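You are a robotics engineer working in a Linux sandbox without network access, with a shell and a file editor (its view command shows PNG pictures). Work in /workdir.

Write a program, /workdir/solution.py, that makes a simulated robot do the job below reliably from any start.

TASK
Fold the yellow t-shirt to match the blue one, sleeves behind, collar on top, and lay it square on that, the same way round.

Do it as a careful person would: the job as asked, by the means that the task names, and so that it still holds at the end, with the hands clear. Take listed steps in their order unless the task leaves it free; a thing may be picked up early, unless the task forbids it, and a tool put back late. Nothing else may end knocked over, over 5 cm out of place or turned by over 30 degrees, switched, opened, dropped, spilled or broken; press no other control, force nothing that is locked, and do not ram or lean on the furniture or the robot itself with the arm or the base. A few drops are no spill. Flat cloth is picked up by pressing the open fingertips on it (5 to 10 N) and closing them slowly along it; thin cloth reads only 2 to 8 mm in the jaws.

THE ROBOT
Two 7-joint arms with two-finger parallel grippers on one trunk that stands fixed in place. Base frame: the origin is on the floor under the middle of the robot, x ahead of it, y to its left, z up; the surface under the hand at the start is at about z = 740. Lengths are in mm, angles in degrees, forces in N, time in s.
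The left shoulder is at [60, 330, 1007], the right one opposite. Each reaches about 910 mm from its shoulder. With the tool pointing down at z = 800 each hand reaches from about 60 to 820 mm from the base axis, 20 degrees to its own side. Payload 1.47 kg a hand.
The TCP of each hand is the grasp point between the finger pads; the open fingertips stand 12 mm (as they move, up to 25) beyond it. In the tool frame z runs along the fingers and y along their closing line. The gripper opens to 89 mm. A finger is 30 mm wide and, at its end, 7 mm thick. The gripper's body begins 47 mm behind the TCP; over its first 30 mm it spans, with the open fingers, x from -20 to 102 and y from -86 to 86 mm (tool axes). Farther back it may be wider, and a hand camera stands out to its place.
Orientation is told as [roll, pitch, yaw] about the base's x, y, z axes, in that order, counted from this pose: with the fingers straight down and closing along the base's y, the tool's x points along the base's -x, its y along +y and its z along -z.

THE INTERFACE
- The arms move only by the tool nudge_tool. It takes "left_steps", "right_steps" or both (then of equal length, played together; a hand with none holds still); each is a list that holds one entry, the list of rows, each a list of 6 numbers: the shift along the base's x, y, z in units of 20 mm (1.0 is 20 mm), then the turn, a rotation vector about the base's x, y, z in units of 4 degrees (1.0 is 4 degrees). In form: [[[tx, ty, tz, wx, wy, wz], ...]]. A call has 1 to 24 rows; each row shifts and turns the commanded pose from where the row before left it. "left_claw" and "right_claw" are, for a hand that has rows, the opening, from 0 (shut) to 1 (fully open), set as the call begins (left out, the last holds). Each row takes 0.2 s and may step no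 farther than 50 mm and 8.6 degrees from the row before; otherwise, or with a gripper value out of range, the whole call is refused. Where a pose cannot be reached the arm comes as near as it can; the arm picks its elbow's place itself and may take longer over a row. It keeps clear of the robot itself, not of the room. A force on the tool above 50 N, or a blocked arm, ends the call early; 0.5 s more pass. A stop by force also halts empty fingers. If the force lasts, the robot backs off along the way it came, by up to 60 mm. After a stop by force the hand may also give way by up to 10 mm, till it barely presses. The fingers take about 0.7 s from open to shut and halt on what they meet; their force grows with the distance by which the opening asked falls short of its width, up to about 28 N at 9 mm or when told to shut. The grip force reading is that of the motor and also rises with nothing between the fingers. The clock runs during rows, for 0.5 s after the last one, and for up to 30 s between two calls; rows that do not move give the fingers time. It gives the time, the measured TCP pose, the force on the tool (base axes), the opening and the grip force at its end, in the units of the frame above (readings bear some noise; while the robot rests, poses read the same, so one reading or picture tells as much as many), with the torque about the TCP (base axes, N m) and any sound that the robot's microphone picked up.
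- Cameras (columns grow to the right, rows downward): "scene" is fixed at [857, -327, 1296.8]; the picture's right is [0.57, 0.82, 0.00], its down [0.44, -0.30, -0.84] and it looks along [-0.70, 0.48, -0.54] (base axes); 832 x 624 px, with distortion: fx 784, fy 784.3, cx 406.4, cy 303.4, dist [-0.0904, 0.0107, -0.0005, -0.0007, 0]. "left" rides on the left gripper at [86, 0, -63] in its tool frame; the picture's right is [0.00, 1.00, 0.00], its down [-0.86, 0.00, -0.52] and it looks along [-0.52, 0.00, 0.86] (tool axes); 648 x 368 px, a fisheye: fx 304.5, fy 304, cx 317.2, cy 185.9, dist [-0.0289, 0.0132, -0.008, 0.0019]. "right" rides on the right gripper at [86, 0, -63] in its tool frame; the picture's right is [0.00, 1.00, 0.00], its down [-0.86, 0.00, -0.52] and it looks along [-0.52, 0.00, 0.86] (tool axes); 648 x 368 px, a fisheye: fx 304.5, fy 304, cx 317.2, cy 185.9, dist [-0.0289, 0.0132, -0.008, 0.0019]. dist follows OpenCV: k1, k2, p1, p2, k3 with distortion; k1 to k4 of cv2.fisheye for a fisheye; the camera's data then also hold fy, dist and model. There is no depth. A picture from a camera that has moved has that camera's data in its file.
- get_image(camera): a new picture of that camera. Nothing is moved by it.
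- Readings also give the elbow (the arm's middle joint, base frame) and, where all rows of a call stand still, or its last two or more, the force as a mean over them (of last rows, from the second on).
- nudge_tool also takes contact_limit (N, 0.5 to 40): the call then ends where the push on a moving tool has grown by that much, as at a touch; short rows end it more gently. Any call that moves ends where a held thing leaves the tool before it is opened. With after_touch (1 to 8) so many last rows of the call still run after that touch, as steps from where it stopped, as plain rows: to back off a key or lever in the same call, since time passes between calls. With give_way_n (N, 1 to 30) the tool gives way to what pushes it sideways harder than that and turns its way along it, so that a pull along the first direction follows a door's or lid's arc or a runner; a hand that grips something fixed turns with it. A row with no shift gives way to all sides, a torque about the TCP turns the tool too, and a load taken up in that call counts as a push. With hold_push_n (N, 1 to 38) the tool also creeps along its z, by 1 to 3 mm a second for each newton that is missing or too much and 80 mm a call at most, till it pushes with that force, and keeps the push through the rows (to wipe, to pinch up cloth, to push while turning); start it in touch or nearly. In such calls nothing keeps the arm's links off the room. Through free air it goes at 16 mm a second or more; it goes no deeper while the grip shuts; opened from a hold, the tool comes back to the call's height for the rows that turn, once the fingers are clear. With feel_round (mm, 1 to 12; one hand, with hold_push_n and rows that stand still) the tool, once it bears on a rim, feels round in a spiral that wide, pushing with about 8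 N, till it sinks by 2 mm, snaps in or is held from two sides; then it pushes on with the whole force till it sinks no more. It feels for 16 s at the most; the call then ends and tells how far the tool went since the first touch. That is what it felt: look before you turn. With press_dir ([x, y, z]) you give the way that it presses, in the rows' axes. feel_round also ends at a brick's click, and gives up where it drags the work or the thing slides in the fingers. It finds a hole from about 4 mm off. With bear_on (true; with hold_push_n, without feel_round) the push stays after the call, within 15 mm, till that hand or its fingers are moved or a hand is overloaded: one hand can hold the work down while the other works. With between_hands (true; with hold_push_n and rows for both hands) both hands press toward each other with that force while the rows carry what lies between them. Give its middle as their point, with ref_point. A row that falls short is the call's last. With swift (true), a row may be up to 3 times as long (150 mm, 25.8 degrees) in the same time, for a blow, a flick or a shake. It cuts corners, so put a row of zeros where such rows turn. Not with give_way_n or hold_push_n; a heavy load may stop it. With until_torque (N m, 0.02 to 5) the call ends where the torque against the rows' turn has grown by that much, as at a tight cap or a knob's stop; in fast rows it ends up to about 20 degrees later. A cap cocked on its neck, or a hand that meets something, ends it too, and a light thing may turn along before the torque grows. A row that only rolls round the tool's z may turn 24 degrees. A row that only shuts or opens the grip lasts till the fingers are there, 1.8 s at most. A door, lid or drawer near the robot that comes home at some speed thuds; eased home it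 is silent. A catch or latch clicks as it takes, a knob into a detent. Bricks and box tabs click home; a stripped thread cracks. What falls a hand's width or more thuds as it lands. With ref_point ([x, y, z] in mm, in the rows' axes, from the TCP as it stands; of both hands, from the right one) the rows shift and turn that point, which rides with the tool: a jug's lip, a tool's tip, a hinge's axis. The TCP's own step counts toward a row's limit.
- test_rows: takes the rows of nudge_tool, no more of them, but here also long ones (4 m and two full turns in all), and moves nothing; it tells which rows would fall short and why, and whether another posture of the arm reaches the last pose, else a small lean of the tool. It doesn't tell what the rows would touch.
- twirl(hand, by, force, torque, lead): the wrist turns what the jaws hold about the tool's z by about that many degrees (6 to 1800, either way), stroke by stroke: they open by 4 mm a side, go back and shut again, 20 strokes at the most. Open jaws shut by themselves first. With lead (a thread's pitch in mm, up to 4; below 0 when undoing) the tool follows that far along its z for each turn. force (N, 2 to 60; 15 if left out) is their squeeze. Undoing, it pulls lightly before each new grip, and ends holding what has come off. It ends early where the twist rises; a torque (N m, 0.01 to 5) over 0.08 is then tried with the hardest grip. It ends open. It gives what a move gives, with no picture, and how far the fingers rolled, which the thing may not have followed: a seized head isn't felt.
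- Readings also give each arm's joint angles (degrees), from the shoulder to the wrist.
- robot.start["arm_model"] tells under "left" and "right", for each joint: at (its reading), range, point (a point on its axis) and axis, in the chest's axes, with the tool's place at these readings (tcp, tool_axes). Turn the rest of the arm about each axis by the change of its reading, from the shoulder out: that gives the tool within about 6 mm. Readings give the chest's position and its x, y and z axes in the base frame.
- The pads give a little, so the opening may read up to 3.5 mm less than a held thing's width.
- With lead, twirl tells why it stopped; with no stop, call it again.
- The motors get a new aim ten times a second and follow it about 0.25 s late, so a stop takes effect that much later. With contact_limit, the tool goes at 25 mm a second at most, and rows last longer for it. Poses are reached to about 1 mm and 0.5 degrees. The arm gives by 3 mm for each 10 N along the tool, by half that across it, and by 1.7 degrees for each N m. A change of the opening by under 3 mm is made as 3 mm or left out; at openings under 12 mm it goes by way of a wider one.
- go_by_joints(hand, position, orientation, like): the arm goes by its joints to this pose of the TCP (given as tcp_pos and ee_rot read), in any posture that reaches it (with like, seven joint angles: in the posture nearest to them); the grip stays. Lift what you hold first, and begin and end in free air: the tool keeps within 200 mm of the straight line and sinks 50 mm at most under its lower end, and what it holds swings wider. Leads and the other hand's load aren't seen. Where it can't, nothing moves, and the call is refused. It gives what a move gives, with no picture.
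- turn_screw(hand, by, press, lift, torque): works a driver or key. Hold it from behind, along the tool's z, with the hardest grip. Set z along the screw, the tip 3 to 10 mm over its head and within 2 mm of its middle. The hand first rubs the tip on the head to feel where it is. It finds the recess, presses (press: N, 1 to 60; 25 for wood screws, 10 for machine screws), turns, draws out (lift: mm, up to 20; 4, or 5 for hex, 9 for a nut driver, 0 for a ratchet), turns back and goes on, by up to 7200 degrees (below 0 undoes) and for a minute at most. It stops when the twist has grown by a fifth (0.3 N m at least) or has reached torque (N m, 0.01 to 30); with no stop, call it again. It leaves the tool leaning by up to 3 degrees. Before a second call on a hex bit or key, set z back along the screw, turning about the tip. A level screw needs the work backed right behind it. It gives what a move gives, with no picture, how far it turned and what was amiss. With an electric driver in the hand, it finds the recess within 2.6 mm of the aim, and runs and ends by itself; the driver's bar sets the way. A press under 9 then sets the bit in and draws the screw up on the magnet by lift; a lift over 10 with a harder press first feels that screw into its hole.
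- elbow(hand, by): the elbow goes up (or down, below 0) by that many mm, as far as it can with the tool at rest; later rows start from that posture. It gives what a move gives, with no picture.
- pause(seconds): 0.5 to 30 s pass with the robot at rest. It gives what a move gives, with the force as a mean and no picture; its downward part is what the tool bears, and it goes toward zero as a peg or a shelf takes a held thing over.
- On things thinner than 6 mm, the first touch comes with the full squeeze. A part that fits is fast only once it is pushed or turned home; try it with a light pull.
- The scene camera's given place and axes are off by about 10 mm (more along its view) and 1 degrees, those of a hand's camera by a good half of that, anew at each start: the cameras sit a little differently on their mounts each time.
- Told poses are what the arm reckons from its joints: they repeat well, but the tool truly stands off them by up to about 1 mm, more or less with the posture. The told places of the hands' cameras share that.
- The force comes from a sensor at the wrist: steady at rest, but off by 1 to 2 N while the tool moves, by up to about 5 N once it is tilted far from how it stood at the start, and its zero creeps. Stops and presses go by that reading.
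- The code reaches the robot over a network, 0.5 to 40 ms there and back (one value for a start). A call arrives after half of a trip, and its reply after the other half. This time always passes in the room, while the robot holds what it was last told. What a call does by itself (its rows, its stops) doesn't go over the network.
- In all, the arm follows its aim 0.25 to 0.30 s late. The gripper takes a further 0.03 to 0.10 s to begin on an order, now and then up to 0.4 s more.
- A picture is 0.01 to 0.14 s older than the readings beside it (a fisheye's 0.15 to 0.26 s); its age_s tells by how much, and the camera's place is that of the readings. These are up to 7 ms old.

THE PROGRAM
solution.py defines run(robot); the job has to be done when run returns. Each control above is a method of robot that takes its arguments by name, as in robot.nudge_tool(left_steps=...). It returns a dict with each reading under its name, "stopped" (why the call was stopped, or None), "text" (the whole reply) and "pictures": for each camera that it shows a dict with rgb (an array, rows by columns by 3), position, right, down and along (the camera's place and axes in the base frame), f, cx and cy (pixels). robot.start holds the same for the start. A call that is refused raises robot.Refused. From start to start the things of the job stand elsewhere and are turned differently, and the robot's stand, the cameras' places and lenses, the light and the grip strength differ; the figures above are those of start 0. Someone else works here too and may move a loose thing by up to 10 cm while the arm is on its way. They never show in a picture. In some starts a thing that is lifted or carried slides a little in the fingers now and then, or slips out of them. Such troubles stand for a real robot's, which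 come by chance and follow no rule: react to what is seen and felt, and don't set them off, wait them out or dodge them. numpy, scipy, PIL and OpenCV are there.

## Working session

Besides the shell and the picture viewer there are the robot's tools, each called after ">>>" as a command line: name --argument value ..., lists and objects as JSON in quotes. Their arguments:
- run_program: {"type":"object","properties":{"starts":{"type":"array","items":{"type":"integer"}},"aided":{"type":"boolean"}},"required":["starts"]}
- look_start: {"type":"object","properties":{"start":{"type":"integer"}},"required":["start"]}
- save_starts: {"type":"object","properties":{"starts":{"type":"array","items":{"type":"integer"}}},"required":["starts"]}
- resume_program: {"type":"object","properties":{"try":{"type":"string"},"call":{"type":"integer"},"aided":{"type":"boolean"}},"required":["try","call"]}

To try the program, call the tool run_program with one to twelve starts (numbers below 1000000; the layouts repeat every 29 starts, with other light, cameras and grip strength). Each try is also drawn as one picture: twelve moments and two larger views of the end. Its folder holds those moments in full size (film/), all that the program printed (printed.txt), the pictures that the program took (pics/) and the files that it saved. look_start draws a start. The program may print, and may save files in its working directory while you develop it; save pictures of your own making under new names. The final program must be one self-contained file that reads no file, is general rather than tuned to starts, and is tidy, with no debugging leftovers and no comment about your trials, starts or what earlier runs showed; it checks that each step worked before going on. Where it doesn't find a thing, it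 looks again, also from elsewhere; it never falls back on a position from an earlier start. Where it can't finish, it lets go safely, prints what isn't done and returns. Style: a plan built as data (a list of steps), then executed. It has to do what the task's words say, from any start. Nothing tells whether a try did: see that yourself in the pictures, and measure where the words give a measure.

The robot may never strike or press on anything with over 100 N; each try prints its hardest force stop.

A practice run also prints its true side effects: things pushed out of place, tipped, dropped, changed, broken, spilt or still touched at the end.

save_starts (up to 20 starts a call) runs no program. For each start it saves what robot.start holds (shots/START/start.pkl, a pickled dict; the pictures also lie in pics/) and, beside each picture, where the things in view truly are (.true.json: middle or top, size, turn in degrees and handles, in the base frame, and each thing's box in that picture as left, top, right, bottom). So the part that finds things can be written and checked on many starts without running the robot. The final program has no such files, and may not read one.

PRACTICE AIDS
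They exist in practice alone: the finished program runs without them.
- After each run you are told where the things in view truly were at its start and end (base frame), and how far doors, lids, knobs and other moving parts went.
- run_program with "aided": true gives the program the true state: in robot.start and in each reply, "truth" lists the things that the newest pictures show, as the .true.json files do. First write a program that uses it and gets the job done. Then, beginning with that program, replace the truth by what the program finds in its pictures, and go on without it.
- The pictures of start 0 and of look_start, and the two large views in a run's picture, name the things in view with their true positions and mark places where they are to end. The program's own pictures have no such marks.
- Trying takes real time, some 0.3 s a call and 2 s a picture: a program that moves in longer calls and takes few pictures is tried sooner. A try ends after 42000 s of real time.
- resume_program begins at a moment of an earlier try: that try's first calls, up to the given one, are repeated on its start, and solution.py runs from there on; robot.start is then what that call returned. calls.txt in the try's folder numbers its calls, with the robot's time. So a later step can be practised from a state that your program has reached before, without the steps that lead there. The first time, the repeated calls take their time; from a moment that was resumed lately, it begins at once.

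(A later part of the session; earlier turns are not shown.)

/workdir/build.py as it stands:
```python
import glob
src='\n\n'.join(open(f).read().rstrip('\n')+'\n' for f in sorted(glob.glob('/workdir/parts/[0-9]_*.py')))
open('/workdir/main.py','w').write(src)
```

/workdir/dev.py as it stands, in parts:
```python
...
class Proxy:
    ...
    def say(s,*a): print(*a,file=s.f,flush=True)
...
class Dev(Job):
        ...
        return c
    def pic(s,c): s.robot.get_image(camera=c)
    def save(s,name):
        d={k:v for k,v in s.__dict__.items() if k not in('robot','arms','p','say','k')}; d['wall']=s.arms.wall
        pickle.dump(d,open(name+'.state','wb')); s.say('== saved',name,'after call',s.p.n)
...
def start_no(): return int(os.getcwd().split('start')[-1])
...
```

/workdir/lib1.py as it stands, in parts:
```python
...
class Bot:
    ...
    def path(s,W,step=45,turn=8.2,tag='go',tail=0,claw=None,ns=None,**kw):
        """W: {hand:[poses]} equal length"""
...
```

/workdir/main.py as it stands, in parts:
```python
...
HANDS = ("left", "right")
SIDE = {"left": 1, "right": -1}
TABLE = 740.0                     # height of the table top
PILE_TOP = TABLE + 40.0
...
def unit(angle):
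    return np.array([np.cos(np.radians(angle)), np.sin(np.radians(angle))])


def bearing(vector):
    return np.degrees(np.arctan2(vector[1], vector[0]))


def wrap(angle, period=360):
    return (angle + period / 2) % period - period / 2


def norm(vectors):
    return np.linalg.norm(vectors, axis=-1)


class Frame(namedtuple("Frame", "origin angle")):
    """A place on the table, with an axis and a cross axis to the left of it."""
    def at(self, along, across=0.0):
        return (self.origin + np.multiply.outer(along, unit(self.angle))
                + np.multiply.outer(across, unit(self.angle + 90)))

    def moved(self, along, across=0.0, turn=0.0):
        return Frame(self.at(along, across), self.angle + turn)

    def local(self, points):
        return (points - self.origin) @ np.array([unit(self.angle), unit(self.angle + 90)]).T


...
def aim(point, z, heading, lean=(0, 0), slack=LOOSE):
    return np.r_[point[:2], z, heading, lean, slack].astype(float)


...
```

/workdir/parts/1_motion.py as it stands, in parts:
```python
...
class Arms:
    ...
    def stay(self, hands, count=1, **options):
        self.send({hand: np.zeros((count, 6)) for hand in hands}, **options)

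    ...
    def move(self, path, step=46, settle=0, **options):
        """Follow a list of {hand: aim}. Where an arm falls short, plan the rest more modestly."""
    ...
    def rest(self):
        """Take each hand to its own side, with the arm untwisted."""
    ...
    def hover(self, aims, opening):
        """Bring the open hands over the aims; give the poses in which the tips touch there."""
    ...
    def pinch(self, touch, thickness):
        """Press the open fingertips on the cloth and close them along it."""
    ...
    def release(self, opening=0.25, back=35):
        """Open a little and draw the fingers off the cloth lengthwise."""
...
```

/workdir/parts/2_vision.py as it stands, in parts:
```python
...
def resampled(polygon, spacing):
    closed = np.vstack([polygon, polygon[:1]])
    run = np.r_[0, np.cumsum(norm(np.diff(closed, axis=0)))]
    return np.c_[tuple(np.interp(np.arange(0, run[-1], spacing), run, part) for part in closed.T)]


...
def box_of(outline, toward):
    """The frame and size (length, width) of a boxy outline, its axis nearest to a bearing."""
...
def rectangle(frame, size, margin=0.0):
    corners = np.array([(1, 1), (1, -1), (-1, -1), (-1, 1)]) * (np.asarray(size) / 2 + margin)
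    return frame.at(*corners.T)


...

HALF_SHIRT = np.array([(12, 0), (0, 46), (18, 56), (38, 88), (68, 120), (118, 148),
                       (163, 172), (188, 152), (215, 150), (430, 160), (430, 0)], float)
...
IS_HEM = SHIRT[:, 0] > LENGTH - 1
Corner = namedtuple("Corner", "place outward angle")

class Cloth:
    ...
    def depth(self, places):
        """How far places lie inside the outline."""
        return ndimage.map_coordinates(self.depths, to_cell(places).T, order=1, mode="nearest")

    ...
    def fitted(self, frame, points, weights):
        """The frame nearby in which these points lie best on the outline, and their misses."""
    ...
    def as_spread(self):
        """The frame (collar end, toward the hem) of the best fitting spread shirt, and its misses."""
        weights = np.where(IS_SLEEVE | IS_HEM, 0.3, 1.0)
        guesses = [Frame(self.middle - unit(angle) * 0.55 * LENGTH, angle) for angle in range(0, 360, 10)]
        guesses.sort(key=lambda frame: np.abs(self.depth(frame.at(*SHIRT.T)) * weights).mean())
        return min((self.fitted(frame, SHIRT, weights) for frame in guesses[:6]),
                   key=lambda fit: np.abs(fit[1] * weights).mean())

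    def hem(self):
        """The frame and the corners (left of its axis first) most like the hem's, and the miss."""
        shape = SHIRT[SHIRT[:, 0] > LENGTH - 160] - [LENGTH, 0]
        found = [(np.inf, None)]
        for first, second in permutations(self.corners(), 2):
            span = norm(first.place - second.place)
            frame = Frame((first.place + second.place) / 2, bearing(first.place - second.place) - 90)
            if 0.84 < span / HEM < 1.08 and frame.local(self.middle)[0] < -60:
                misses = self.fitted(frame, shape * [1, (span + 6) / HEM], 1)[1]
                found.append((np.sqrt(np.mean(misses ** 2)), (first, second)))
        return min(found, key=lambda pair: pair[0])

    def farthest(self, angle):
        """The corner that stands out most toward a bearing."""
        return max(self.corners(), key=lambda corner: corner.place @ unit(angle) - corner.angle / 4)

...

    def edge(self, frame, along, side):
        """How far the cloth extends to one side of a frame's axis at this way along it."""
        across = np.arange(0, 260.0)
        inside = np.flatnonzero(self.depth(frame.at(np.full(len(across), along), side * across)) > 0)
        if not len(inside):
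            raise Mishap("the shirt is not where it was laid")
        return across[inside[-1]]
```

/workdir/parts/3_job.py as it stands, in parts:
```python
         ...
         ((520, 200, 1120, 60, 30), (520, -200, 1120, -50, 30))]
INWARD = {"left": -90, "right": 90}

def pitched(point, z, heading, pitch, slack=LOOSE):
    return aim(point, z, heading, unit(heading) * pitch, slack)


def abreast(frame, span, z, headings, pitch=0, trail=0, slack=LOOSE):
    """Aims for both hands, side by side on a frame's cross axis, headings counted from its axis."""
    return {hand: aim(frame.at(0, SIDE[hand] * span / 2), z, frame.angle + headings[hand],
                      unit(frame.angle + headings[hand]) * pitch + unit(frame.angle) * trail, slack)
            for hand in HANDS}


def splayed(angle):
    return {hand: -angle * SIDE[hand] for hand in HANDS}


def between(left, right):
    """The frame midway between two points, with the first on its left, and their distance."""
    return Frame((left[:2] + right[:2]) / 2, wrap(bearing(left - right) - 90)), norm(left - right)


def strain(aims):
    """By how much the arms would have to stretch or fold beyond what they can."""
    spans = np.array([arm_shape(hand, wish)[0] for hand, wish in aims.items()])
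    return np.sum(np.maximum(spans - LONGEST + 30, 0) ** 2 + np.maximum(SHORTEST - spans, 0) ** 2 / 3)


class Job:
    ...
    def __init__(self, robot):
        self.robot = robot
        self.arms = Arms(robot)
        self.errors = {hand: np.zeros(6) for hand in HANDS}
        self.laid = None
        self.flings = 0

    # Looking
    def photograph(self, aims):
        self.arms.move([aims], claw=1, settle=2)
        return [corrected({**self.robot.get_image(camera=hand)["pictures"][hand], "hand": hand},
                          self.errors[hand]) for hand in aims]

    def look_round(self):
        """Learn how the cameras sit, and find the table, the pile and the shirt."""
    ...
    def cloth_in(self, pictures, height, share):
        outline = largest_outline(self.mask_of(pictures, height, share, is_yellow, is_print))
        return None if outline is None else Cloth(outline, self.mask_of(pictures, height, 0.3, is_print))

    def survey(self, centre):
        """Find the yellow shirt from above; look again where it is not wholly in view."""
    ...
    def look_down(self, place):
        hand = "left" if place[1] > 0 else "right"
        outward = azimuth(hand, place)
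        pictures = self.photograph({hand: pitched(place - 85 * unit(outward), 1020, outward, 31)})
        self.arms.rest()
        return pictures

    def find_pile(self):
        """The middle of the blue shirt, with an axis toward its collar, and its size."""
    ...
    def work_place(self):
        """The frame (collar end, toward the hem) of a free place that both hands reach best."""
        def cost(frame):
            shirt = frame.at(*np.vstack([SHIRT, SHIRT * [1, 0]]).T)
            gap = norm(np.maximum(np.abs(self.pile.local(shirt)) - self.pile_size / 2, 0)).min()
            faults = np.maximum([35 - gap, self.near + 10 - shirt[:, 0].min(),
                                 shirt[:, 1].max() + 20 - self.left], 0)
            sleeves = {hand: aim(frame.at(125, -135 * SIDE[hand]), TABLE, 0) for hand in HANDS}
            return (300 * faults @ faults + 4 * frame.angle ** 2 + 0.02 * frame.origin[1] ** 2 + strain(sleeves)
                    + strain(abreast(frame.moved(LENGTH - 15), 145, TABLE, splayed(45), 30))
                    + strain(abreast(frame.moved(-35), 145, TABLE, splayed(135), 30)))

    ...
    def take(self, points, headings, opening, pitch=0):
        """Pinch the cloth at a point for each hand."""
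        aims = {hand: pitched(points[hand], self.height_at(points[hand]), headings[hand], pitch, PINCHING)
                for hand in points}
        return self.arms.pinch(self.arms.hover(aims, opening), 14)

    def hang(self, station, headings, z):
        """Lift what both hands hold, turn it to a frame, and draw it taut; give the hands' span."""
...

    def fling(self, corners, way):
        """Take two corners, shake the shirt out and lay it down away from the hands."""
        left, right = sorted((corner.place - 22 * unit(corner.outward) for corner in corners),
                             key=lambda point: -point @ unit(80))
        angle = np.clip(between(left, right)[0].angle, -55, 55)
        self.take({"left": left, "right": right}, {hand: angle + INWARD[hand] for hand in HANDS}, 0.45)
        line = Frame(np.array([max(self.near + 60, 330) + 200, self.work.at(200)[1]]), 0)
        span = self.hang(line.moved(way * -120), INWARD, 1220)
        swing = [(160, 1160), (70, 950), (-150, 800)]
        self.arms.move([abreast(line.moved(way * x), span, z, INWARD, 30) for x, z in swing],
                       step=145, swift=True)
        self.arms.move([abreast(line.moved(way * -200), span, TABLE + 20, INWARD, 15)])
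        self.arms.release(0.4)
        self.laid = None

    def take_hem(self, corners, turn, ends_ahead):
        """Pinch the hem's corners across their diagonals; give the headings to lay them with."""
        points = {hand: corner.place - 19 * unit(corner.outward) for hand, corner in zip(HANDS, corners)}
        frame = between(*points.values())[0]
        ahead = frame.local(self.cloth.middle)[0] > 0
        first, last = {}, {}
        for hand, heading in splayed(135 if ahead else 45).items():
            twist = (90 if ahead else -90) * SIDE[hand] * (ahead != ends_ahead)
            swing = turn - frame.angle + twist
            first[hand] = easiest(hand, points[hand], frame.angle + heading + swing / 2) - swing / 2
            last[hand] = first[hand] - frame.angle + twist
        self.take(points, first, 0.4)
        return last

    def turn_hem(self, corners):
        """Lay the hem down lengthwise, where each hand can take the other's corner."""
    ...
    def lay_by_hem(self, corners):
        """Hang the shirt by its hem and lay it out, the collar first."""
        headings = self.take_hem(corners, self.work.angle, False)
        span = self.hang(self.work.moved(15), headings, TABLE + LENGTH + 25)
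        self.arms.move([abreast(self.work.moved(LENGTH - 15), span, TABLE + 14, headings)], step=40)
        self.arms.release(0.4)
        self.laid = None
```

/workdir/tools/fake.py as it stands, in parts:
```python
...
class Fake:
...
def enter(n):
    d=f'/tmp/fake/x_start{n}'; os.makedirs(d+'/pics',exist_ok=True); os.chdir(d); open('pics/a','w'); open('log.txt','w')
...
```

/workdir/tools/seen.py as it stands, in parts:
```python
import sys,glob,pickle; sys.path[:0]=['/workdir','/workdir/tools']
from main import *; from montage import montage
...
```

View /workdir/view/s.jpg

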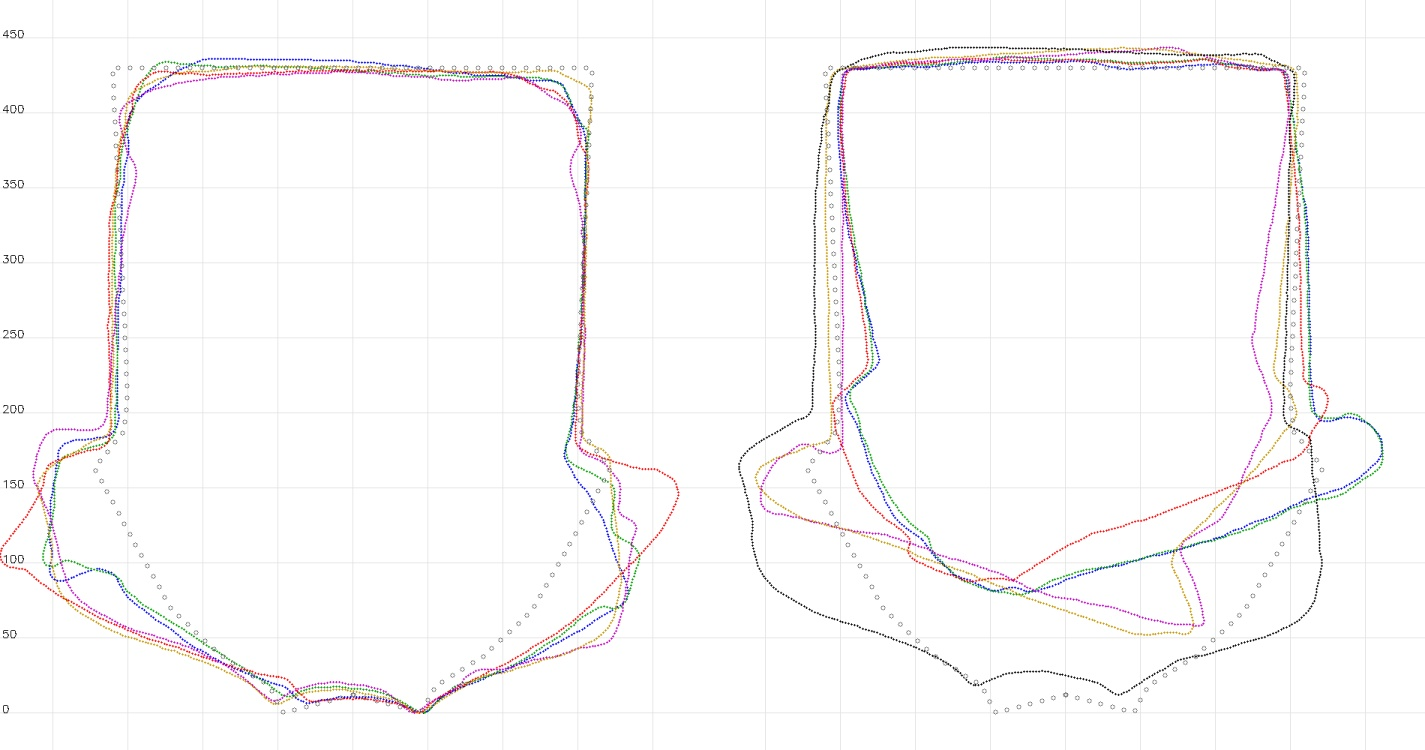

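```bash
cd /workdir && python3 - <<'E'
s=open('parts/2_vision.py').read()
a=s.index('HALF_SHIRT = '); b=s.index('Corner = namedtuple')
s=s[:a]+'''HALF_SHIRT = np.array([(14, 0), (2, 46), (22, 72), (46, 122), (80, 182), (170, 195),
                       (180, 154), (428, 156), (428, 0)], float)
LENGTH, HEM = 428.0, 312.0
SHIRT = resampled(np.vstack([HALF_SHIRT, HALF_SHIRT[-2:0:-1] * [1, -1]]), 8.0)
IS_COLLAR = SHIRT[:, 0] < 25
IS_SLEEVE = (SHIRT[:, 0] >= 25) & (SHIRT[:, 0] < 200)
IS_SIDE = (SHIRT[:, 0] >= 200) & (SHIRT[:, 0] < LENGTH - 35)
'''+s[b:]
s=s.replace("weights = np.where(IS_SLEEVE | IS_HEM, 0.3, 1.0)","weights = np.where(IS_COLLAR | IS_SIDE, 1.0, 0.08)")
s=s.replace("(span + 6) / HEM","(span + 10) / HEM").replace("0.84 < span / HEM < 1.08","0.86 < span / HEM < 1.08")
a=s.index('    def edge(self')
s=s[:a]+'''    def extent(self, start, angle):
        """How far the cloth extends from a place toward a bearing."""
        ways = np.arange(0, 480.0)
        inside = np.flatnonzero(self.depth(Frame(start, angle).at(ways)) > 0)
        return ways[inside[-1]] if len(inside) else 0.0

    def widths(self, frame, alongs, side):
        """How far the cloth extends to one side of a frame's axis."""
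        return np.array([self.extent(frame.at(along), frame.angle + 90 * side) for along in alongs])
'''
open('parts/2_vision.py','w').write(s)

s=open('parts/3_job.py').read()
s=s.replace('''        self.laid = None
        self.flings = 0
''','''        self.laid = None
        self.flings = self.lays = self.misses = 0
''')
s=s.replace('''    def fling(self, corners, way):
        """Take two corners, shake the shirt out and lay it down away from the hands."""
        left, right = sorted((corner.place - 22 * unit(corner.outward) for corner in corners),
                             key=lambda point: -point @ unit(80))
        angle = np.clip(between(left, right)[0].angle, -55, 55)
''','''    def inside(self, corner):
        """Where to pinch a corner: farther in after empty pinches."""
        return corner.place - (17 + 9 * min(self.misses, 3)) * unit(corner.outward)

    def fling(self, corners):
        """Take two corners, shake the shirt out and lay it down, face down if that can be told."""
        left, right = sorted(map(self.inside, corners), key=lambda point: -point @ unit(80))
        frame = between(left, right)[0]
        way = 1 if (frame.local(self.cloth.middle)[0] > 50) != self.cloth.face_up else -1
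        angle = np.clip(frame.angle, -55, 55)
''')
s=s.replace("line = Frame(np.array([max(self.near + 60, 330) + 200, self.work.at(200)[1]]), 0)","line = Frame(np.array([max(self.near + 60, 330) + 200, self.work.at(200)[1] + 50]), 0)")
s=s.replace('''        self.arms.release(0.4)
        self.laid = None

    def take_hem''','''        self.arms.release(0.4)

    def take_hem''')
s=s.replace("points = {hand: corner.place - 19 * unit(corner.outward) for hand, corner in zip(HANDS, corners)}","points = dict(zip(HANDS, map(self.inside, corners)))")
s=s.replace("        return self.arms.pinch(self.arms.hover(aims, opening), 14)\n","""        self.misses += 1
        self.arms.pinch(self.arms.hover(aims, opening), 12)
        self.misses = 0
""")
a=s.index("        span = self.hang(self.work.moved(15), headings")
s=s[:a]+'''        span = self.hang(self.work.moved(-10), headings, TABLE + LENGTH + 22)
        self.arms.move([abreast(self.work.moved(along), span, TABLE + height, headings)
                        for along, height in [(LENGTH - 35, 35), (LENGTH - 10, 10)]], step=40)
        self.arms.release(0.4)

    def spread(self):
        """One move toward a shirt that lies flat and face down, its collar toward the robot."""
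        cloth, laid, self.laid = self.cloth, self.laid, None
        self.work = self.work_place()
        miss, corners = cloth.hem()
        if laid is not None and miss > 6:
            corners = [min(cloth.corners(), key=lambda corner: norm(corner.place - place) + corner.angle / 4)
                       for place in laid]
            miss = max(norm(corner.place - place) for corner, place in zip(corners, laid)) / 10
        elif corners and cloth.face_up:
            corners = corners[::-1]
        if miss > 6 or self.lays >= 2:
            turn = self.flings % 3
            self.flings, self.lays = self.flings + 1, 0
            corners = [cloth.farthest(angle) for angle in [(), (135, -135), (45, 135)][turn]]
            self.fling(corners if corners and norm(corners[0].place - corners[1].place) > 150 else cloth.ends())
        elif abs(between(corners[0].place, corners[1].place)[0].angle) > 115:
            self.turn_hem(corners[::-1])
        else:
            self.lay_by_hem(corners)
            self.lays += 1

    def is_spread(self):
        cloth = self.cloth
        frame, misses = cloth.as_spread()
        sleeves = [cloth.widths(frame, range(70, 180, 10), side).max() for side in (1, -1)]
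        self.note("spread", frame=frame, collar=np.abs(misses[IS_COLLAR]).max(), side=np.abs(misses[IS_SIDE]).max(), sleeves=sleeves, end=cloth.extent(frame.at(200), frame.angle) + 200)
        self.shirt = frame
        return (not cloth.face_up and np.abs(misses[IS_COLLAR | IS_SIDE]).max() < 16 and min(sleeves) > 164
                and abs(cloth.extent(frame.at(200), frame.angle) + 200 - LENGTH) < 20
                and norm(frame.origin - self.work.origin) < 80 and abs(wrap(frame.angle - self.work.angle)) < 20)

    # Folding

    def fold_side(self, side, trail=0):
        """Take a sleeve and the hem corner behind it, and fold them over the back."""
        frame = self.shirt
        alongs = np.array([120, LENGTH - 35])
        starts = self.cloth.widths(frame, alongs, side) - 13 - 6 * self.misses
        reaches = np.array([(starts[0] + SLEEVE_REACH) / 2, starts[1]])
        ends = 2 * (np.array([HALF_WIDTH - 4, HALF_WIDTH]) - 2) - reaches

        def aims(hands, part, rise, roll=0):
            return {hand: aim(frame.at(along, side * (start + (end - start) * part)),
                              TABLE + 20 + rise * (start - end) / 2, frame.angle,
                              unit(frame.angle + 90 * side) * roll, (20, 25, 12))
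                    for hand, along, start, end in zip(hands, alongs, starts, ends)}

        hands = min(permutations(HANDS), key=lambda hands: strain(aims(hands, 0, 0)) + strain(aims(hands, 1, 0))
                    + 900 * (SIDE[hands[1]] != side))
        self.take({hand: wish[:2] for hand, wish in aims(hands, 0, 0).items()},
                  dict.fromkeys(HANDS, frame.angle), 0.35)
        self.arms.move([aims(hands, part, rise, trail * part)
                        for part, rise in [(0.18, 0.36), (0.5, 0.6), (0.83, 0.36), (1, 0)]], step=24)
        self.arms.release(0.3)

    def is_folded(self, *sides):
        """Whether just these sides are folded in, straight and to the right width."""
        shape, weights = SHIRT.copy(), np.where(IS_COLLAR | IS_SIDE, 1.0, 0.08)
        for side in sides:
            shape[:, 1] = side * np.minimum(side * shape[:, 1], HALF_WIDTH)
        self.shirt, misses = self.cloth.fitted(self.shirt, shape, weights)
        self.note("folded", frame=self.shirt, left=self.cloth.widths(self.shirt, range(30, 420, 35), 1), right=self.cloth.widths(self.shirt, range(30, 420, 35), -1), collar=np.abs(misses[IS_COLLAR]).max())
        return True

    def fold_hem(self):
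        """Take the hem's corners and fold them up past the collar."""
        frame = self.shirt
        start = 200 + min(self.cloth.extent(frame.at(200, across), frame.angle) for across in (-60, 60))
        start -= 13 + 6 * self.misses
        left, right = (self.cloth.widths(frame, [start - 15], side)[0] - 14 for side in (1, -1))
        frame, span = frame.moved(0, (left - right) / 2), left + right
        travel = 2 * (start - FIRST_FOLD + 8)
        grips = abreast(frame.moved(start), span, TABLE, splayed(45))
        self.take({hand: wish[:2] for hand, wish in grips.items()},
                  {hand: wish[3] for hand, wish in grips.items()}, 0.38, 25)
        self.arms.move([abreast(frame.moved(start - travel * part), span, TABLE + 22 + travel * rise,
                                splayed(45 + 90 * part), 30)
                        for part, rise in [(0.06, 0.1), (0.28, 0.29), (0.52, 0.34), (0.77, 0.26), (0.93, 0.12), (1, 0)]],
                       step=35)
        self.arms.release(0.3)

    def is_packet(self):
        middle, size = box_of(self.cloth.outline, self.shirt.angle)
        self.note("packet", frame=middle, size=size, local=self.shirt.local(middle.origin), fold=[100 + self.cloth.extent(self.shirt.at(100, a), self.shirt.angle) for a in (-60, 0, 60)], hem=[100 - self.cloth.extent(self.shirt.at(100, a), self.shirt.angle + 180) for a in (-60, 0, 60)])
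        return True

    def stack(self):
        """Lift the packet by its fold and turn it over onto the pile."""
        self.find_pile()
        frame = self.shirt
        fold = 100 + self.cloth.extent(frame.at(100), frame.angle)
        grip = frame.moved(fold - 22)
        grips = abreast(grip, 124, TABLE, INWARD)
        self.take({hand: wish[:2] for hand, wish in grips.items()},
                  {hand: wish[3] for hand, wish in grips.items()}, 0.38, 35)
        self.arms.move([abreast(grip.moved(along), 124, TABLE + height, INWARD, 35)
                        for along, height in [(-15, 78), (-60, 168), (-90, 243), (-70, 300)]], step=35)
        self.arms.move([abreast(self.pile.moved(135), 124, PILE_TOP + height, INWARD, 35) for height in (260, 218)], settle=1)
        self.arms.move([abreast(self.pile.moved(along), 124, PILE_TOP + height, INWARD, 35, trail)
                        for along, height, trail in [(80, 193, 0), (10, 143, 0), (-55, 78, 10), (-100, 28, 25)]], step=25)
        self.arms.holding = ()
        self.arms.stay(HANDS, claw=0.3)
        self.arms.move([abreast(self.pile.moved(along), 124, PILE_TOP + height, INWARD, 35, trail)
                        for along, height, trail in [(-135, 31, 25), (-140, 120, 10)]], step=22)
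        self.arms.rest()

    def is_stacked(self):
        cloth = self.cloth_in(self.look_down(self.pile.origin), PILE_TOP + 12, 0)
        middle, size = box_of(cloth.outline, self.pile.angle)
        self.note("stacked", local=self.pile.local(middle.origin), turn=middle.angle - self.pile.angle, size=size, up=cloth.face_up, pile=self.pile_size)
        return True

    def note(self, *args, **facts):
        pass
'''
s=s.replace('''INWARD = {''','''HALF_WIDTH = 90.0        # of the folded shirt
SLEEVE_REACH = 212.0     # from the middle line to a grip on a straightened sleeve
FIRST_FOLD = 181.0       # from the collar end to the fold of the hem
INWARD = {''')
open('parts/3_job.py','w').write(s)
s=open('dev.py').read()
s=s.replace("    def pic(s,c)","""    def note(s,name,**facts):
        f=lambda v: f'{np.round(v.origin).tolist()}@{wrap(v.angle):.1f}' if isinstance(v,Frame) else np.round(np.asarray(v,float)).astype(int).tolist()
        s.say('   NOTE',name,*[f'{k}={f(v)}' for k,v in facts.items()])
    def pic(s,c)""")
open('dev.py','w').write(s)
E
python3 build.py
cat > solution.py <<'E'
import sys; sys.path.insert(0,'/workdir')
from dev import *
def run(robot):
    j=Dev(robot); trail=35 if start_no() in (0,1,6) else 0
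    try:
        j.look_round(); j.work=j.work_place(); j.say('table',j.near,j.arms.wall,j.left,'pile',np.round(j.pile.origin),round(j.pile.angle),'work',j.work)
        j.survey(j.cloth.middle)
        for k in range(5):
            try: j.spread()
            except Mishap as e:
                j.say('MISHAP',e); j.arms.holding=HANDS; j.arms.release(.5)
            j.survey(j.work.at(215)); ok=j.is_spread(); j.save(f'a{k}')
            if ok: break
        else: return
        j.fold_side(1,trail); j.survey(j.shirt.at(215)); j.is_folded(1); j.save('b')
        j.fold_side(-1,trail); j.survey(j.shirt.at(215)); j.is_folded(1,-1); j.save('c')
        j.fold_hem(); j.survey(j.shirt.at(100)); j.is_packet(); j.save('d')
        j.stack(); j.is_stacked(); j.photograph({'left':pitched(j.pile.at(-60,210),900,j.pile.angle-75,70)})
    except Mishap as e:
        j.say('MISHAP',e); print('MISHAP',e)
E
cat > /tmp/t1.py <<'E'
import sys; sys.path[:0]=['/workdir','/workdir/tools']
from fake import *; from dev import *
for n in map(int,sys.argv[1:]):
    enter(n); r=Fake(n); j=Dev(r); t=time.time()
    j.look_round(); j.work=j.work_place(); print(n,'table',round(j.near),'pile',np.round(j.pile.origin),round(j.pile.angle),'work',j.work,round(time.time()-t))
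    j.survey(j.cloth.middle); j.spread(); j.is_spread()
    r.cloth=Frame(np.array([790.,j.work.at(200)[1]]),180).at(*SHIRT.T); j.survey(j.work.at(200)); assert not j.is_spread(); j.spread()
    r.cloth=Frame(np.mean(j.laid,0)+[0,415],-90).at(*SHIRT.T); j.survey(j.work.at(200)); j.spread(); assert j.lays==1
    S=SHIRT.copy(); r.cloth=j.work.at(*S.T); j.survey(j.work.at(200)); assert j.is_spread()
    j.fold_side(1,35); S[:,1]=np.minimum(S[:,1],90); r.cloth=j.work.at(*S.T); j.survey(j.work.at(200)); j.is_folded(1)
    j.fold_side(-1,35); S[:,1]=np.maximum(S[:,1],-90); r.cloth=j.work.at(*S.T); j.survey(j.work.at(200)); j.is_folded(1,-1)
    j.fold_hem(); r.cloth=rectangle(j.work.moved(65),(232,180)); j.survey(j.work.at(200)); j.is_packet()
    j.stack(); r.cloth=rectangle(r.pile,(224,184)); j.is_stacked()
    print(round(time.time()-t),*[l[:30]+l[l.index('BAD'):] for l in open('log.txt') if 'BAD' in l])
E
python3 /tmp/t1.py 1 2 6 18; grep -v -e 'rest' -e ' pic ' -e 'survey' -e '/pinch' /tmp/fake/x_start1/log.txt | sed 's/ J[-0-9,]*//g;s/ F0//g' | cut -c1-170 | tail -36
```

```text
1 table 283 pile [ 505. -229.] -27 work Frame(origin=array([295, 120]), angle=0) 10
18
2 table 349 pile [ 580. -103.] 0 work Frame(origin=array([355, 220]), angle=0) 10
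17
6 table 349 pile [ 634. -193.] 28 work Frame(origin=array([355, 120]), angle=0) 9
16
18 table 283 pile [ 614. -327.] -26 work Frame(origin=array([295,   0]), angle=0) 8
16 #140 [  15 296.7] stack/move |BAD gap 104 spans [683, 596]

#66 [  15 134.7] spread/lay_by_hem/take_hem/take/hover/move | 621 -32 860 -135 0 0 w35.6 | 339 -33 860 -45 0 0 w35.6 
#70 [  15 142.9] spread/lay_by_hem/hang/move | 285 261 1190 -46 0 0 w3.0 | 285 -21 1190 44 0 0 w3.0 
#71 [  15 146.3] spread/lay_by_hem/hang/move | 285 280 1190 -46 0 0 w3.0 | 285 -40 1190 44 0 0 w3.0 touch
#72 [  15 150.1] spread/lay_by_hem/move | 713 277 750 -45 0 0 w3.0 | 713 -37 750 45 2 1 w3.0 
#73 [  15 150.9] spread/lay_by_hem/release | 713 277 750 -45 0 0 w35.6 | 713 -37 750 45 2 1 w35.6 
#74 [  15 152.7] spread/lay_by_hem/release/move | 713 277 895 -45 0 0 w35.6 | 712 -37 895 45 6 2 w35.6 
   seen05 area 1319 up False hem 3.0 fit 1.2 [294. 120.] -0
   NOTE spread frame=[294.0, 120.0]@-0.1 collar=2 side=2 sleeves=[194, 193] end=428
#82 [  16 173.9] fold_side/take/hover/move | 688 262 860 0 20 0 w31.1 | 419 295 863 -5 34 -4 w31.1 
#86 [  16 180.9] fold_side/move | 687 154 760 0 2 35 w3.0 | 414 95 760 0 0 35 w3.0 
#87 [  16 181.7] fold_side/release | 687 154 760 0 2 35 w26.7 | 414 95 760 0 0 35 w26.7 
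#88 [  16 183.5] fold_side/release/move | 686 134 899 0 6 33 w26.7 | 414 75 899 0 0 35 w26.7 
   seen06 area 1039 up False hem 10.7 fit 29.7 [733.  26.] 171
   NOTE folded frame=[294.0, 120.0]@-0.0 left=[87, 91, 91, 91, 91, 91, 91, 91, 91, 91, 91, 91] right=[89, 154, 186, 190, 192, 154, 154, 156, 156, 156, 156, 156] collar=1
#96 [  17 203.5] fold_side/take/hover/move | 689 -23 861 0 7 0 w31.1 | 414 -54 860 0 0 0 w31.1 
#100 [  17 210.1] fold_side/move | 687 87 760 0 0 -34 w3.0 | 414 145 760 0 11 -34 w3.0 
#101 [  17 210.9] fold_side/release | 687 87 760 0 0 -34 w26.7 | 414 145 760 0 11 -34 w26.7 
#102 [  17 212.5] fold_side/release/move | 687 107 899 0 22 -13 w26.7 | 408 165 898 0 35 -22 w26.7 
   seen07 area 755 up False hem inf fit 51.9 [311.  34.] 23
   NOTE folded frame=[294.0, 120.0]@-0.0 left=[88, 90, 90, 90, 91, 91, 91, 91, 91, 91, 91, 91] right=[88, 90, 90, 90, 90, 90, 90, 90, 90, 90, 90, 90] collar=2
#110 [  17 233.1] fold_hem/take/hover/move | 713 194 866 -45 18 -18 w33.8 | 713 48 866 45 18 18 w33.8 
#114 [  17 240.9] fold_hem/move | 225 197 762 -134 -32 -19 w3.0 | 225 44 762 134 -21 21 w3.0 
#115 [  17 241.7] fold_hem/release | 225 197 762 -134 -32 -19 w26.7 | 225 44 762 134 -21 21 w26.7 
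#116 [  17 243.3] fold_hem/release/move | 244 208 900 -134 -32 -19 w26.7 | 238 32 902 134 -21 21 w26.7 
   seen08 area 400 up False hem inf fit 90.2 [221. 304.] -57
   NOTE packet frame=[367.0, 121.0]@-0.0 size=[219, 180] local=[73, 0] fold=[182, 182, 182] hem=[-37, -37, -37]
#124 [  18 262.3] stack/find_pile/look_down/photograph/move | 520 560 1000 27 0 0 w89.0 | 422 -248 1020 12 30 7 w89.0 
#128 [  18 272.1] stack/take/hover/move | 454 177 868 -90 0 -35 w33.8 | 454 63 868 90 0 35 w33.8 
#132 [  18 278.1] stack/move | 384 182 1040 -90 0 -35 w3.0 | 384 58 1040 90 0 35 w3.0 
#133 [  18 281.7] stack/move | 652 -236 998 -117 6 -47 w3.0 | 596 -346 998 63 16 31 w3.0 
#134 [  18 285.1] stack/move | 443 -128 808 -117 6 -42 w3.0 | 387 -239 808 66 2 23 w3.0 
#135 [  18 285.9] stack | 443 -128 808 -117 6 -42 w26.7 | 387 -239 808 66 2 23 w26.7 
#136 [  18 287.9] stack/move | 408 -110 900 -118 -7 -38 w26.7 | 351 -220 900 61 2 24 w26.7 
#139 [  18 296.7] is_stacked/look_down/photograph/move | 520 560 1000 27 0 0 w26.7 | 421 -248 1020 12 30 7 w89.0 
   seen09 area 323 up False hem inf fit 100.1 [ 543. -454.] 93
   NOTE stacked local=[-2, -2] turn=0 size=[199, 162] up=0 pile=[206, 167]
```

```bash
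cd /workdir && sed -i 's/self.near + 10 - shirt/self.near + 22 - shirt/' parts/3_job.py && python3 build.py
```

```text
(no output)
```

>>> run_program --starts '[0,1,6,9,11,2]'

```text
start 0: the program ran to its end; ended at 332 s after 152 calls; force stops 0; side effects: none; picture: runs/020_start0/film.png
truly, at the start (base frame, mm): yellow t-shirt middle [525.0, 89.0, 766.0], its own corners (two of the hem, then the upper outer ends) [[541.0, 79.0, 741.0], [518.0, 142.0, 741.0], [503.0, 181.0, 745.0], [577.0, 5.0, 741.0]], the middle of its top edge [545.0, 202.0, 741.0], 24% lying open; folded blue t-shirt middle [552.0, -238.0, 771.0], turned -116.0 degrees; folded green t-shirt middle [561.0, -234.0, 750.0], turned -119.0 degrees
truly, at the end (base frame, mm): yellow t-shirt middle [545.0, -213.0, 795.0], its own corners (two of the hem, then the upper outer ends) [[695.0, -213.0, 782.0], [576.0, -360.0, 771.0], [554.0, -236.0, 786.0], [543.0, -234.0, 799.0]], the middle of its top edge [634.0, -236.0, 792.0], 30% lying open; folded blue t-shirt middle [552.0, -238.0, 771.0], turned -116.0 degrees; folded green t-shirt middle [561.0, -234.0, 750.0], turned -119.0 degrees

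start 1: the program ran to its end; ended at 352 s after 153 calls; force stops 0; side effects: none; picture: runs/020_start1/film.png
truly, at the start (base frame, mm): yellow t-shirt middle [490.0, 69.0, 766.0], its own corners (two of the hem, then the upper outer ends) [[509.0, 70.0, 741.0], [456.0, 110.0, 741.0], [422.0, 135.0, 745.0], [579.0, 26.0, 741.0]], the middle of its top edge [446.0, 175.0, 741.0], 24% lying open; folded blue t-shirt middle [508.0, -228.0, 771.0], turned -117.0 degrees; folded green t-shirt middle [516.0, -224.0, 750.0], turned -120.0 degrees
truly, at the end (base frame, mm): yellow t-shirt middle [493.0, -223.0, 793.0], its own corners (two of the hem, then the upper outer ends) [[649.0, -210.0, 794.0], [544.0, -361.0, 742.0], [506.0, -220.0, 786.0], [484.0, -260.0, 790.0]], the middle of its top edge [572.0, -260.0, 789.0], 32% lying open; folded blue t-shirt middle [508.0, -228.0, 771.0], turned -117.0 degrees; folded green t-shirt middle [516.0, -224.0, 750.0], turned -120.0 degrees

start 6: the program ran to its end; ended at 344 s after 153 calls; force stops 0; side effects: none; picture: runs/020_start6/film.png
truly, at the start (base frame, mm): yellow t-shirt middle [609.0, 119.0, 766.0], its own corners (two of the hem, then the upper outer ends) [[628.0, 120.0, 741.0], [574.0, 159.0, 741.0], [539.0, 183.0, 745.0], [699.0, 79.0, 741.0]], the middle of its top edge [562.0, 224.0, 741.0], 24% lying open; folded blue t-shirt middle [638.0, -192.0, 771.0], turned -62.0 degrees; folded green t-shirt middle [644.0, -187.0, 750.0], turned -65.0 degrees
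truly, at the end (base frame, mm): yellow t-shirt middle [628.0, -205.0, 799.0], its own corners (two of the hem, then the upper outer ends) [[709.0, -86.0, 796.0], [760.0, -238.0, 776.0], [632.0, -219.0, 790.0], [630.0, -208.0, 805.0]], the middle of its top edge [710.0, -170.0, 798.0], 26% lying open; folded blue t-shirt middle [638.0, -192.0, 771.0], turned -62.0 degrees; folded green t-shirt middle [644.0, -187.0, 750.0], turned -65.0 degrees

start 9: the program ran to its end; ended at 241 s after 108 calls; force stops 0; side effects: child tee is still touched; picture: runs/020_start9/film.png
truly, at the start (base frame, mm): yellow t-shirt middle [498.0, 78.0, 766.0], its own corners (two of the hem, then the upper outer ends) [[517.0, 75.0, 741.0], [472.0, 124.0, 741.0], [443.0, 155.0, 745.0], [578.0, 20.0, 741.0]], the middle of its top edge [474.0, 190.0, 741.0], 24% lying open; folded blue t-shirt middle [465.0, -253.0, 771.0], turned -98.0 degrees; folded green t-shirt middle [474.0, -257.0, 750.0], turned -100.0 degrees
truly, at the end (base frame, mm): yellow t-shirt middle [614.0, 29.0, 747.0], its own corners (two of the hem, then the upper outer ends) [[803.0, 99.0, 755.0], [829.0, -57.0, 743.0], [522.0, -102.0, 741.0], [615.0, 7.0, 761.0]], the middle of its top edge [406.0, 45.0, 742.0], 65% lying open; folded green t-shirt middle [474.0, -257.0, 750.0], turned -100.0 degrees; folded blue t-shirt middle [465.0, -253.0, 771.0], turned -98.0 degrees
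MISHAP the left hand has no hold of the cloth

start 11: the program ran to its end; ended at 329 s after 152 calls; force stops 0; side effects: none; picture: runs/020_start11/film.png
truly, at the start (base frame, mm): yellow t-shirt middle [487.0, 11.0, 766.0], its own corners (two of the hem, then the upper outer ends) [[504.0, 2.0, 741.0], [480.0, 64.0, 741.0], [464.0, 103.0, 745.0], [540.0, -72.0, 741.0]], the middle of its top edge [506.0, 125.0, 741.0], 24% lying open; folded blue t-shirt middle [463.0, -257.0, 771.0], turned -110.0 degrees; folded green t-shirt middle [473.0, -254.0, 750.0], turned -113.0 degrees
truly, at the end (base frame, mm): yellow t-shirt middle [448.0, -245.0, 795.0], its own corners (two of the hem, then the upper outer ends) [[598.0, -218.0, 798.0], [501.0, -378.0, 799.0], [479.0, -278.0, 786.0], [465.0, -273.0, 804.0]], the middle of its top edge [543.0, -271.0, 792.0], 29% lying open; folded blue t-shirt middle [463.0, -257.0, 771.0], turned -110.0 degrees; folded green t-shirt middle [473.0, -254.0, 750.0], turned -113.0 degrees

start 2: the program ran to its end; ended at 270 s after 120 calls; force stops 0; side effects: child tee is still touched; picture: runs/020_start2/film.png
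truly, at the start (base frame, mm): yellow t-shirt middle [601.0, 139.0, 766.0], its own corners (two of the hem, then the upper outer ends) [[617.0, 128.0, 741.0], [598.0, 192.0, 741.0], [585.0, 232.0, 745.0], [647.0, 52.0, 741.0]], the middle of its top edge [629.0, 250.0, 741.0], 24% lying open; folded blue t-shirt middle [584.0, -102.0, 771.0], turned -90.0 degrees; folded green t-shirt middle [594.0, -100.0, 750.0], turned -93.0 degrees
truly, at the end (base frame, mm): yellow t-shirt middle [607.0, 217.0, 750.0], its own corners (two of the hem, then the upper outer ends) [[806.0, 256.0, 746.0], [816.0, 142.0, 765.0], [496.0, 187.0, 765.0], [503.0, 256.0, 762.0]], the middle of its top edge [415.0, 231.0, 742.0], 45% lying open; folded green t-shirt middle [594.0, -100.0, 750.0], turned -93.0 degrees; folded blue t-shirt middle [584.0, -102.0, 771.0], turned -90.0 degrees
MISHAP the right hand has no hold of the cloth
```

```bash
cd /workdir && python3 tools/seen.py view/s.jpg 5 0.95 runs/020_start0:4 runs/020_start1:4 runs/020_start6:4 runs/020_start11:4 runs/020_start9:4 runs/020_start2:4 && for s in 0 1 6 11 9 2; do echo == $s; grep -e NOTE -e MISHAP runs/020_start$s/log.txt | tail -5 | cut -c8-230; done
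```

```text
== 0
 spread frame=[368.0, 90.0]@3.5 collar=9 side=8 sleeves=[199, 188] end=429
 folded frame=[366.0, 84.0]@3.4 left=[72, 75, 74, 75, 78, 80, 81, 82, 84, 86, 86, 88] right=[108, 174, 180, 181, 171, 149, 147, 146, 145, 142, 138, 132] collar=8
 folded frame=[370.0, 82.0]@4.0 left=[73, 74, 74, 75, 77, 77, 76, 76, 76, 75, 74, 73] right=[66, 65, 65, 66, 68, 67, 71, 74, 80, 82, 83, 81] collar=8
 packet frame=[407.0, 87.0]@3.5 size=[243, 173] local=[38, 2] fold=[115, 156, 154] hem=[-84, -55, -79]
 stacked local=[-8, 5] turn=-5 size=[229, 214] up=1 pile=[219, 178]
== 1
 spread frame=[302.0, 103.0]@-4.8 collar=8 side=5 sleeves=[222, 205] end=432
 folded frame=[306.0, 104.0]@-5.6 left=[77, 77, 78, 77, 79, 82, 82, 83, 85, 87, 87, 87] right=[112, 184, 191, 197, 198, 151, 150, 150, 148, 146, 147, 137] collar=9
 folded frame=[307.0, 105.0]@-5.7 left=[76, 76, 77, 77, 78, 78, 79, 79, 80, 80, 81, 79] right=[74, 72, 71, 72, 73, 76, 78, 81, 82, 83, 82, 77] collar=7
 packet frame=[343.0, 104.0]@-1.7 size=[243, 174] local=[36, 3] fold=[159, 156, 154] hem=[-69, -75, -86]
 stacked local=[4, -8] turn=0 size=[237, 208] up=1 pile=[219, 179]
== 6
 spread frame=[399.0, 128.0]@2.0 collar=12 side=10 sleeves=[204, 193] end=429
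 folded frame=[395.0, 119.0]@2.0 left=[73, 73, 73, 74, 75, 80, 82, 84, 85, 85, 86, 86] right=[109, 177, 185, 185, 182, 149, 147, 146, 145, 142, 140, 135] collar=10
 folded frame=[397.0, 114.0]@3.4 left=[71, 70, 71, 71, 73, 76, 76, 79, 78, 78, 77, 76] right=[69, 67, 66, 67, 66, 69, 73, 75, 76, 78, 81, 83] collar=12
 packet frame=[440.0, 109.0]@-0.6 size=[229, 175] local=[43, -8] fold=[150, 154, 156] hem=[-64, -53, -62]
 stacked local=[1, -16] turn=-3 size=[240, 183] up=1 pile=[221, 177]
== 11
 spread frame=[356.0, 42.0]@4.6 collar=10 side=7 sleeves=[231, 186] end=426
 folded frame=[357.0, 37.0]@4.4 left=[67, 72, 72, 72, 73, 73, 76, 80, 83, 86, 87, 87] right=[106, 174, 180, 169, 157, 146, 145, 147, 146, 146, 144, 127] collar=8
 folded frame=[360.0, 33.0]@4.1 left=[64, 67, 68, 70, 70, 72, 76, 78, 79, 80, 79, 77] right=[65, 65, 62, 59, 63, 68, 72, 75, 79, 81, 84, 82] collar=10
 packet frame=[394.0, 37.0]@6.6 size=[253, 172] local=[35, 2] fold=[142, 155, 155] hem=[-86, -80, -89]
 stacked local=[-5, -1] turn=-6 size=[230, 209] up=1 pile=[219, 179]
== 9
 spread frame=[768.0, 193.0]@-159.7 collar=26 side=10 sleeves=[206, 164] end=386
 spread frame=[655.0, 27.0]@163.8 collar=21 side=71 sleeves=[146, 117] end=347
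 spread frame=[385.0, 28.0]@5.8 collar=8 side=11 sleeves=[216, 188] end=427
 folded frame=[396.0, 24.0]@7.6 left=[53, 63, 71, 75, 82, 86, 90, 91, 96, 91, 77, 59] right=[122, 170, 175, 174, 154, 151, 153, 155, 156, 158, 155, 138] collar=20
the left hand has no hold of the cloth
== 2
 spread frame=[731.0, 155.0]@171.0 collar=14 side=70 sleeves=[141, 122] end=331
 spread frame=[404.0, 240.0]@-3.1 collar=13 side=9 sleeves=[201, 184] end=421
 folded frame=[399.0, 225.0]@-2.6 left=[69, 79, 80, 79, 79, 80, 81, 78, 72, 79, 87, 59] right=[101, 171, 171, 159, 148, 142, 141, 139, 137, 137, 139, 133] collar=7
 folded frame=[402.0, 228.0]@-3.4 left=[72, 78, 82, 82, 81, 82, 80, 79, 79, 78, 80, 52] right=[67, 65, 64, 62, 65, 69, 73, 78, 80, 83, 85, 86] collar=8
the right hand has no hold of the cloth
```

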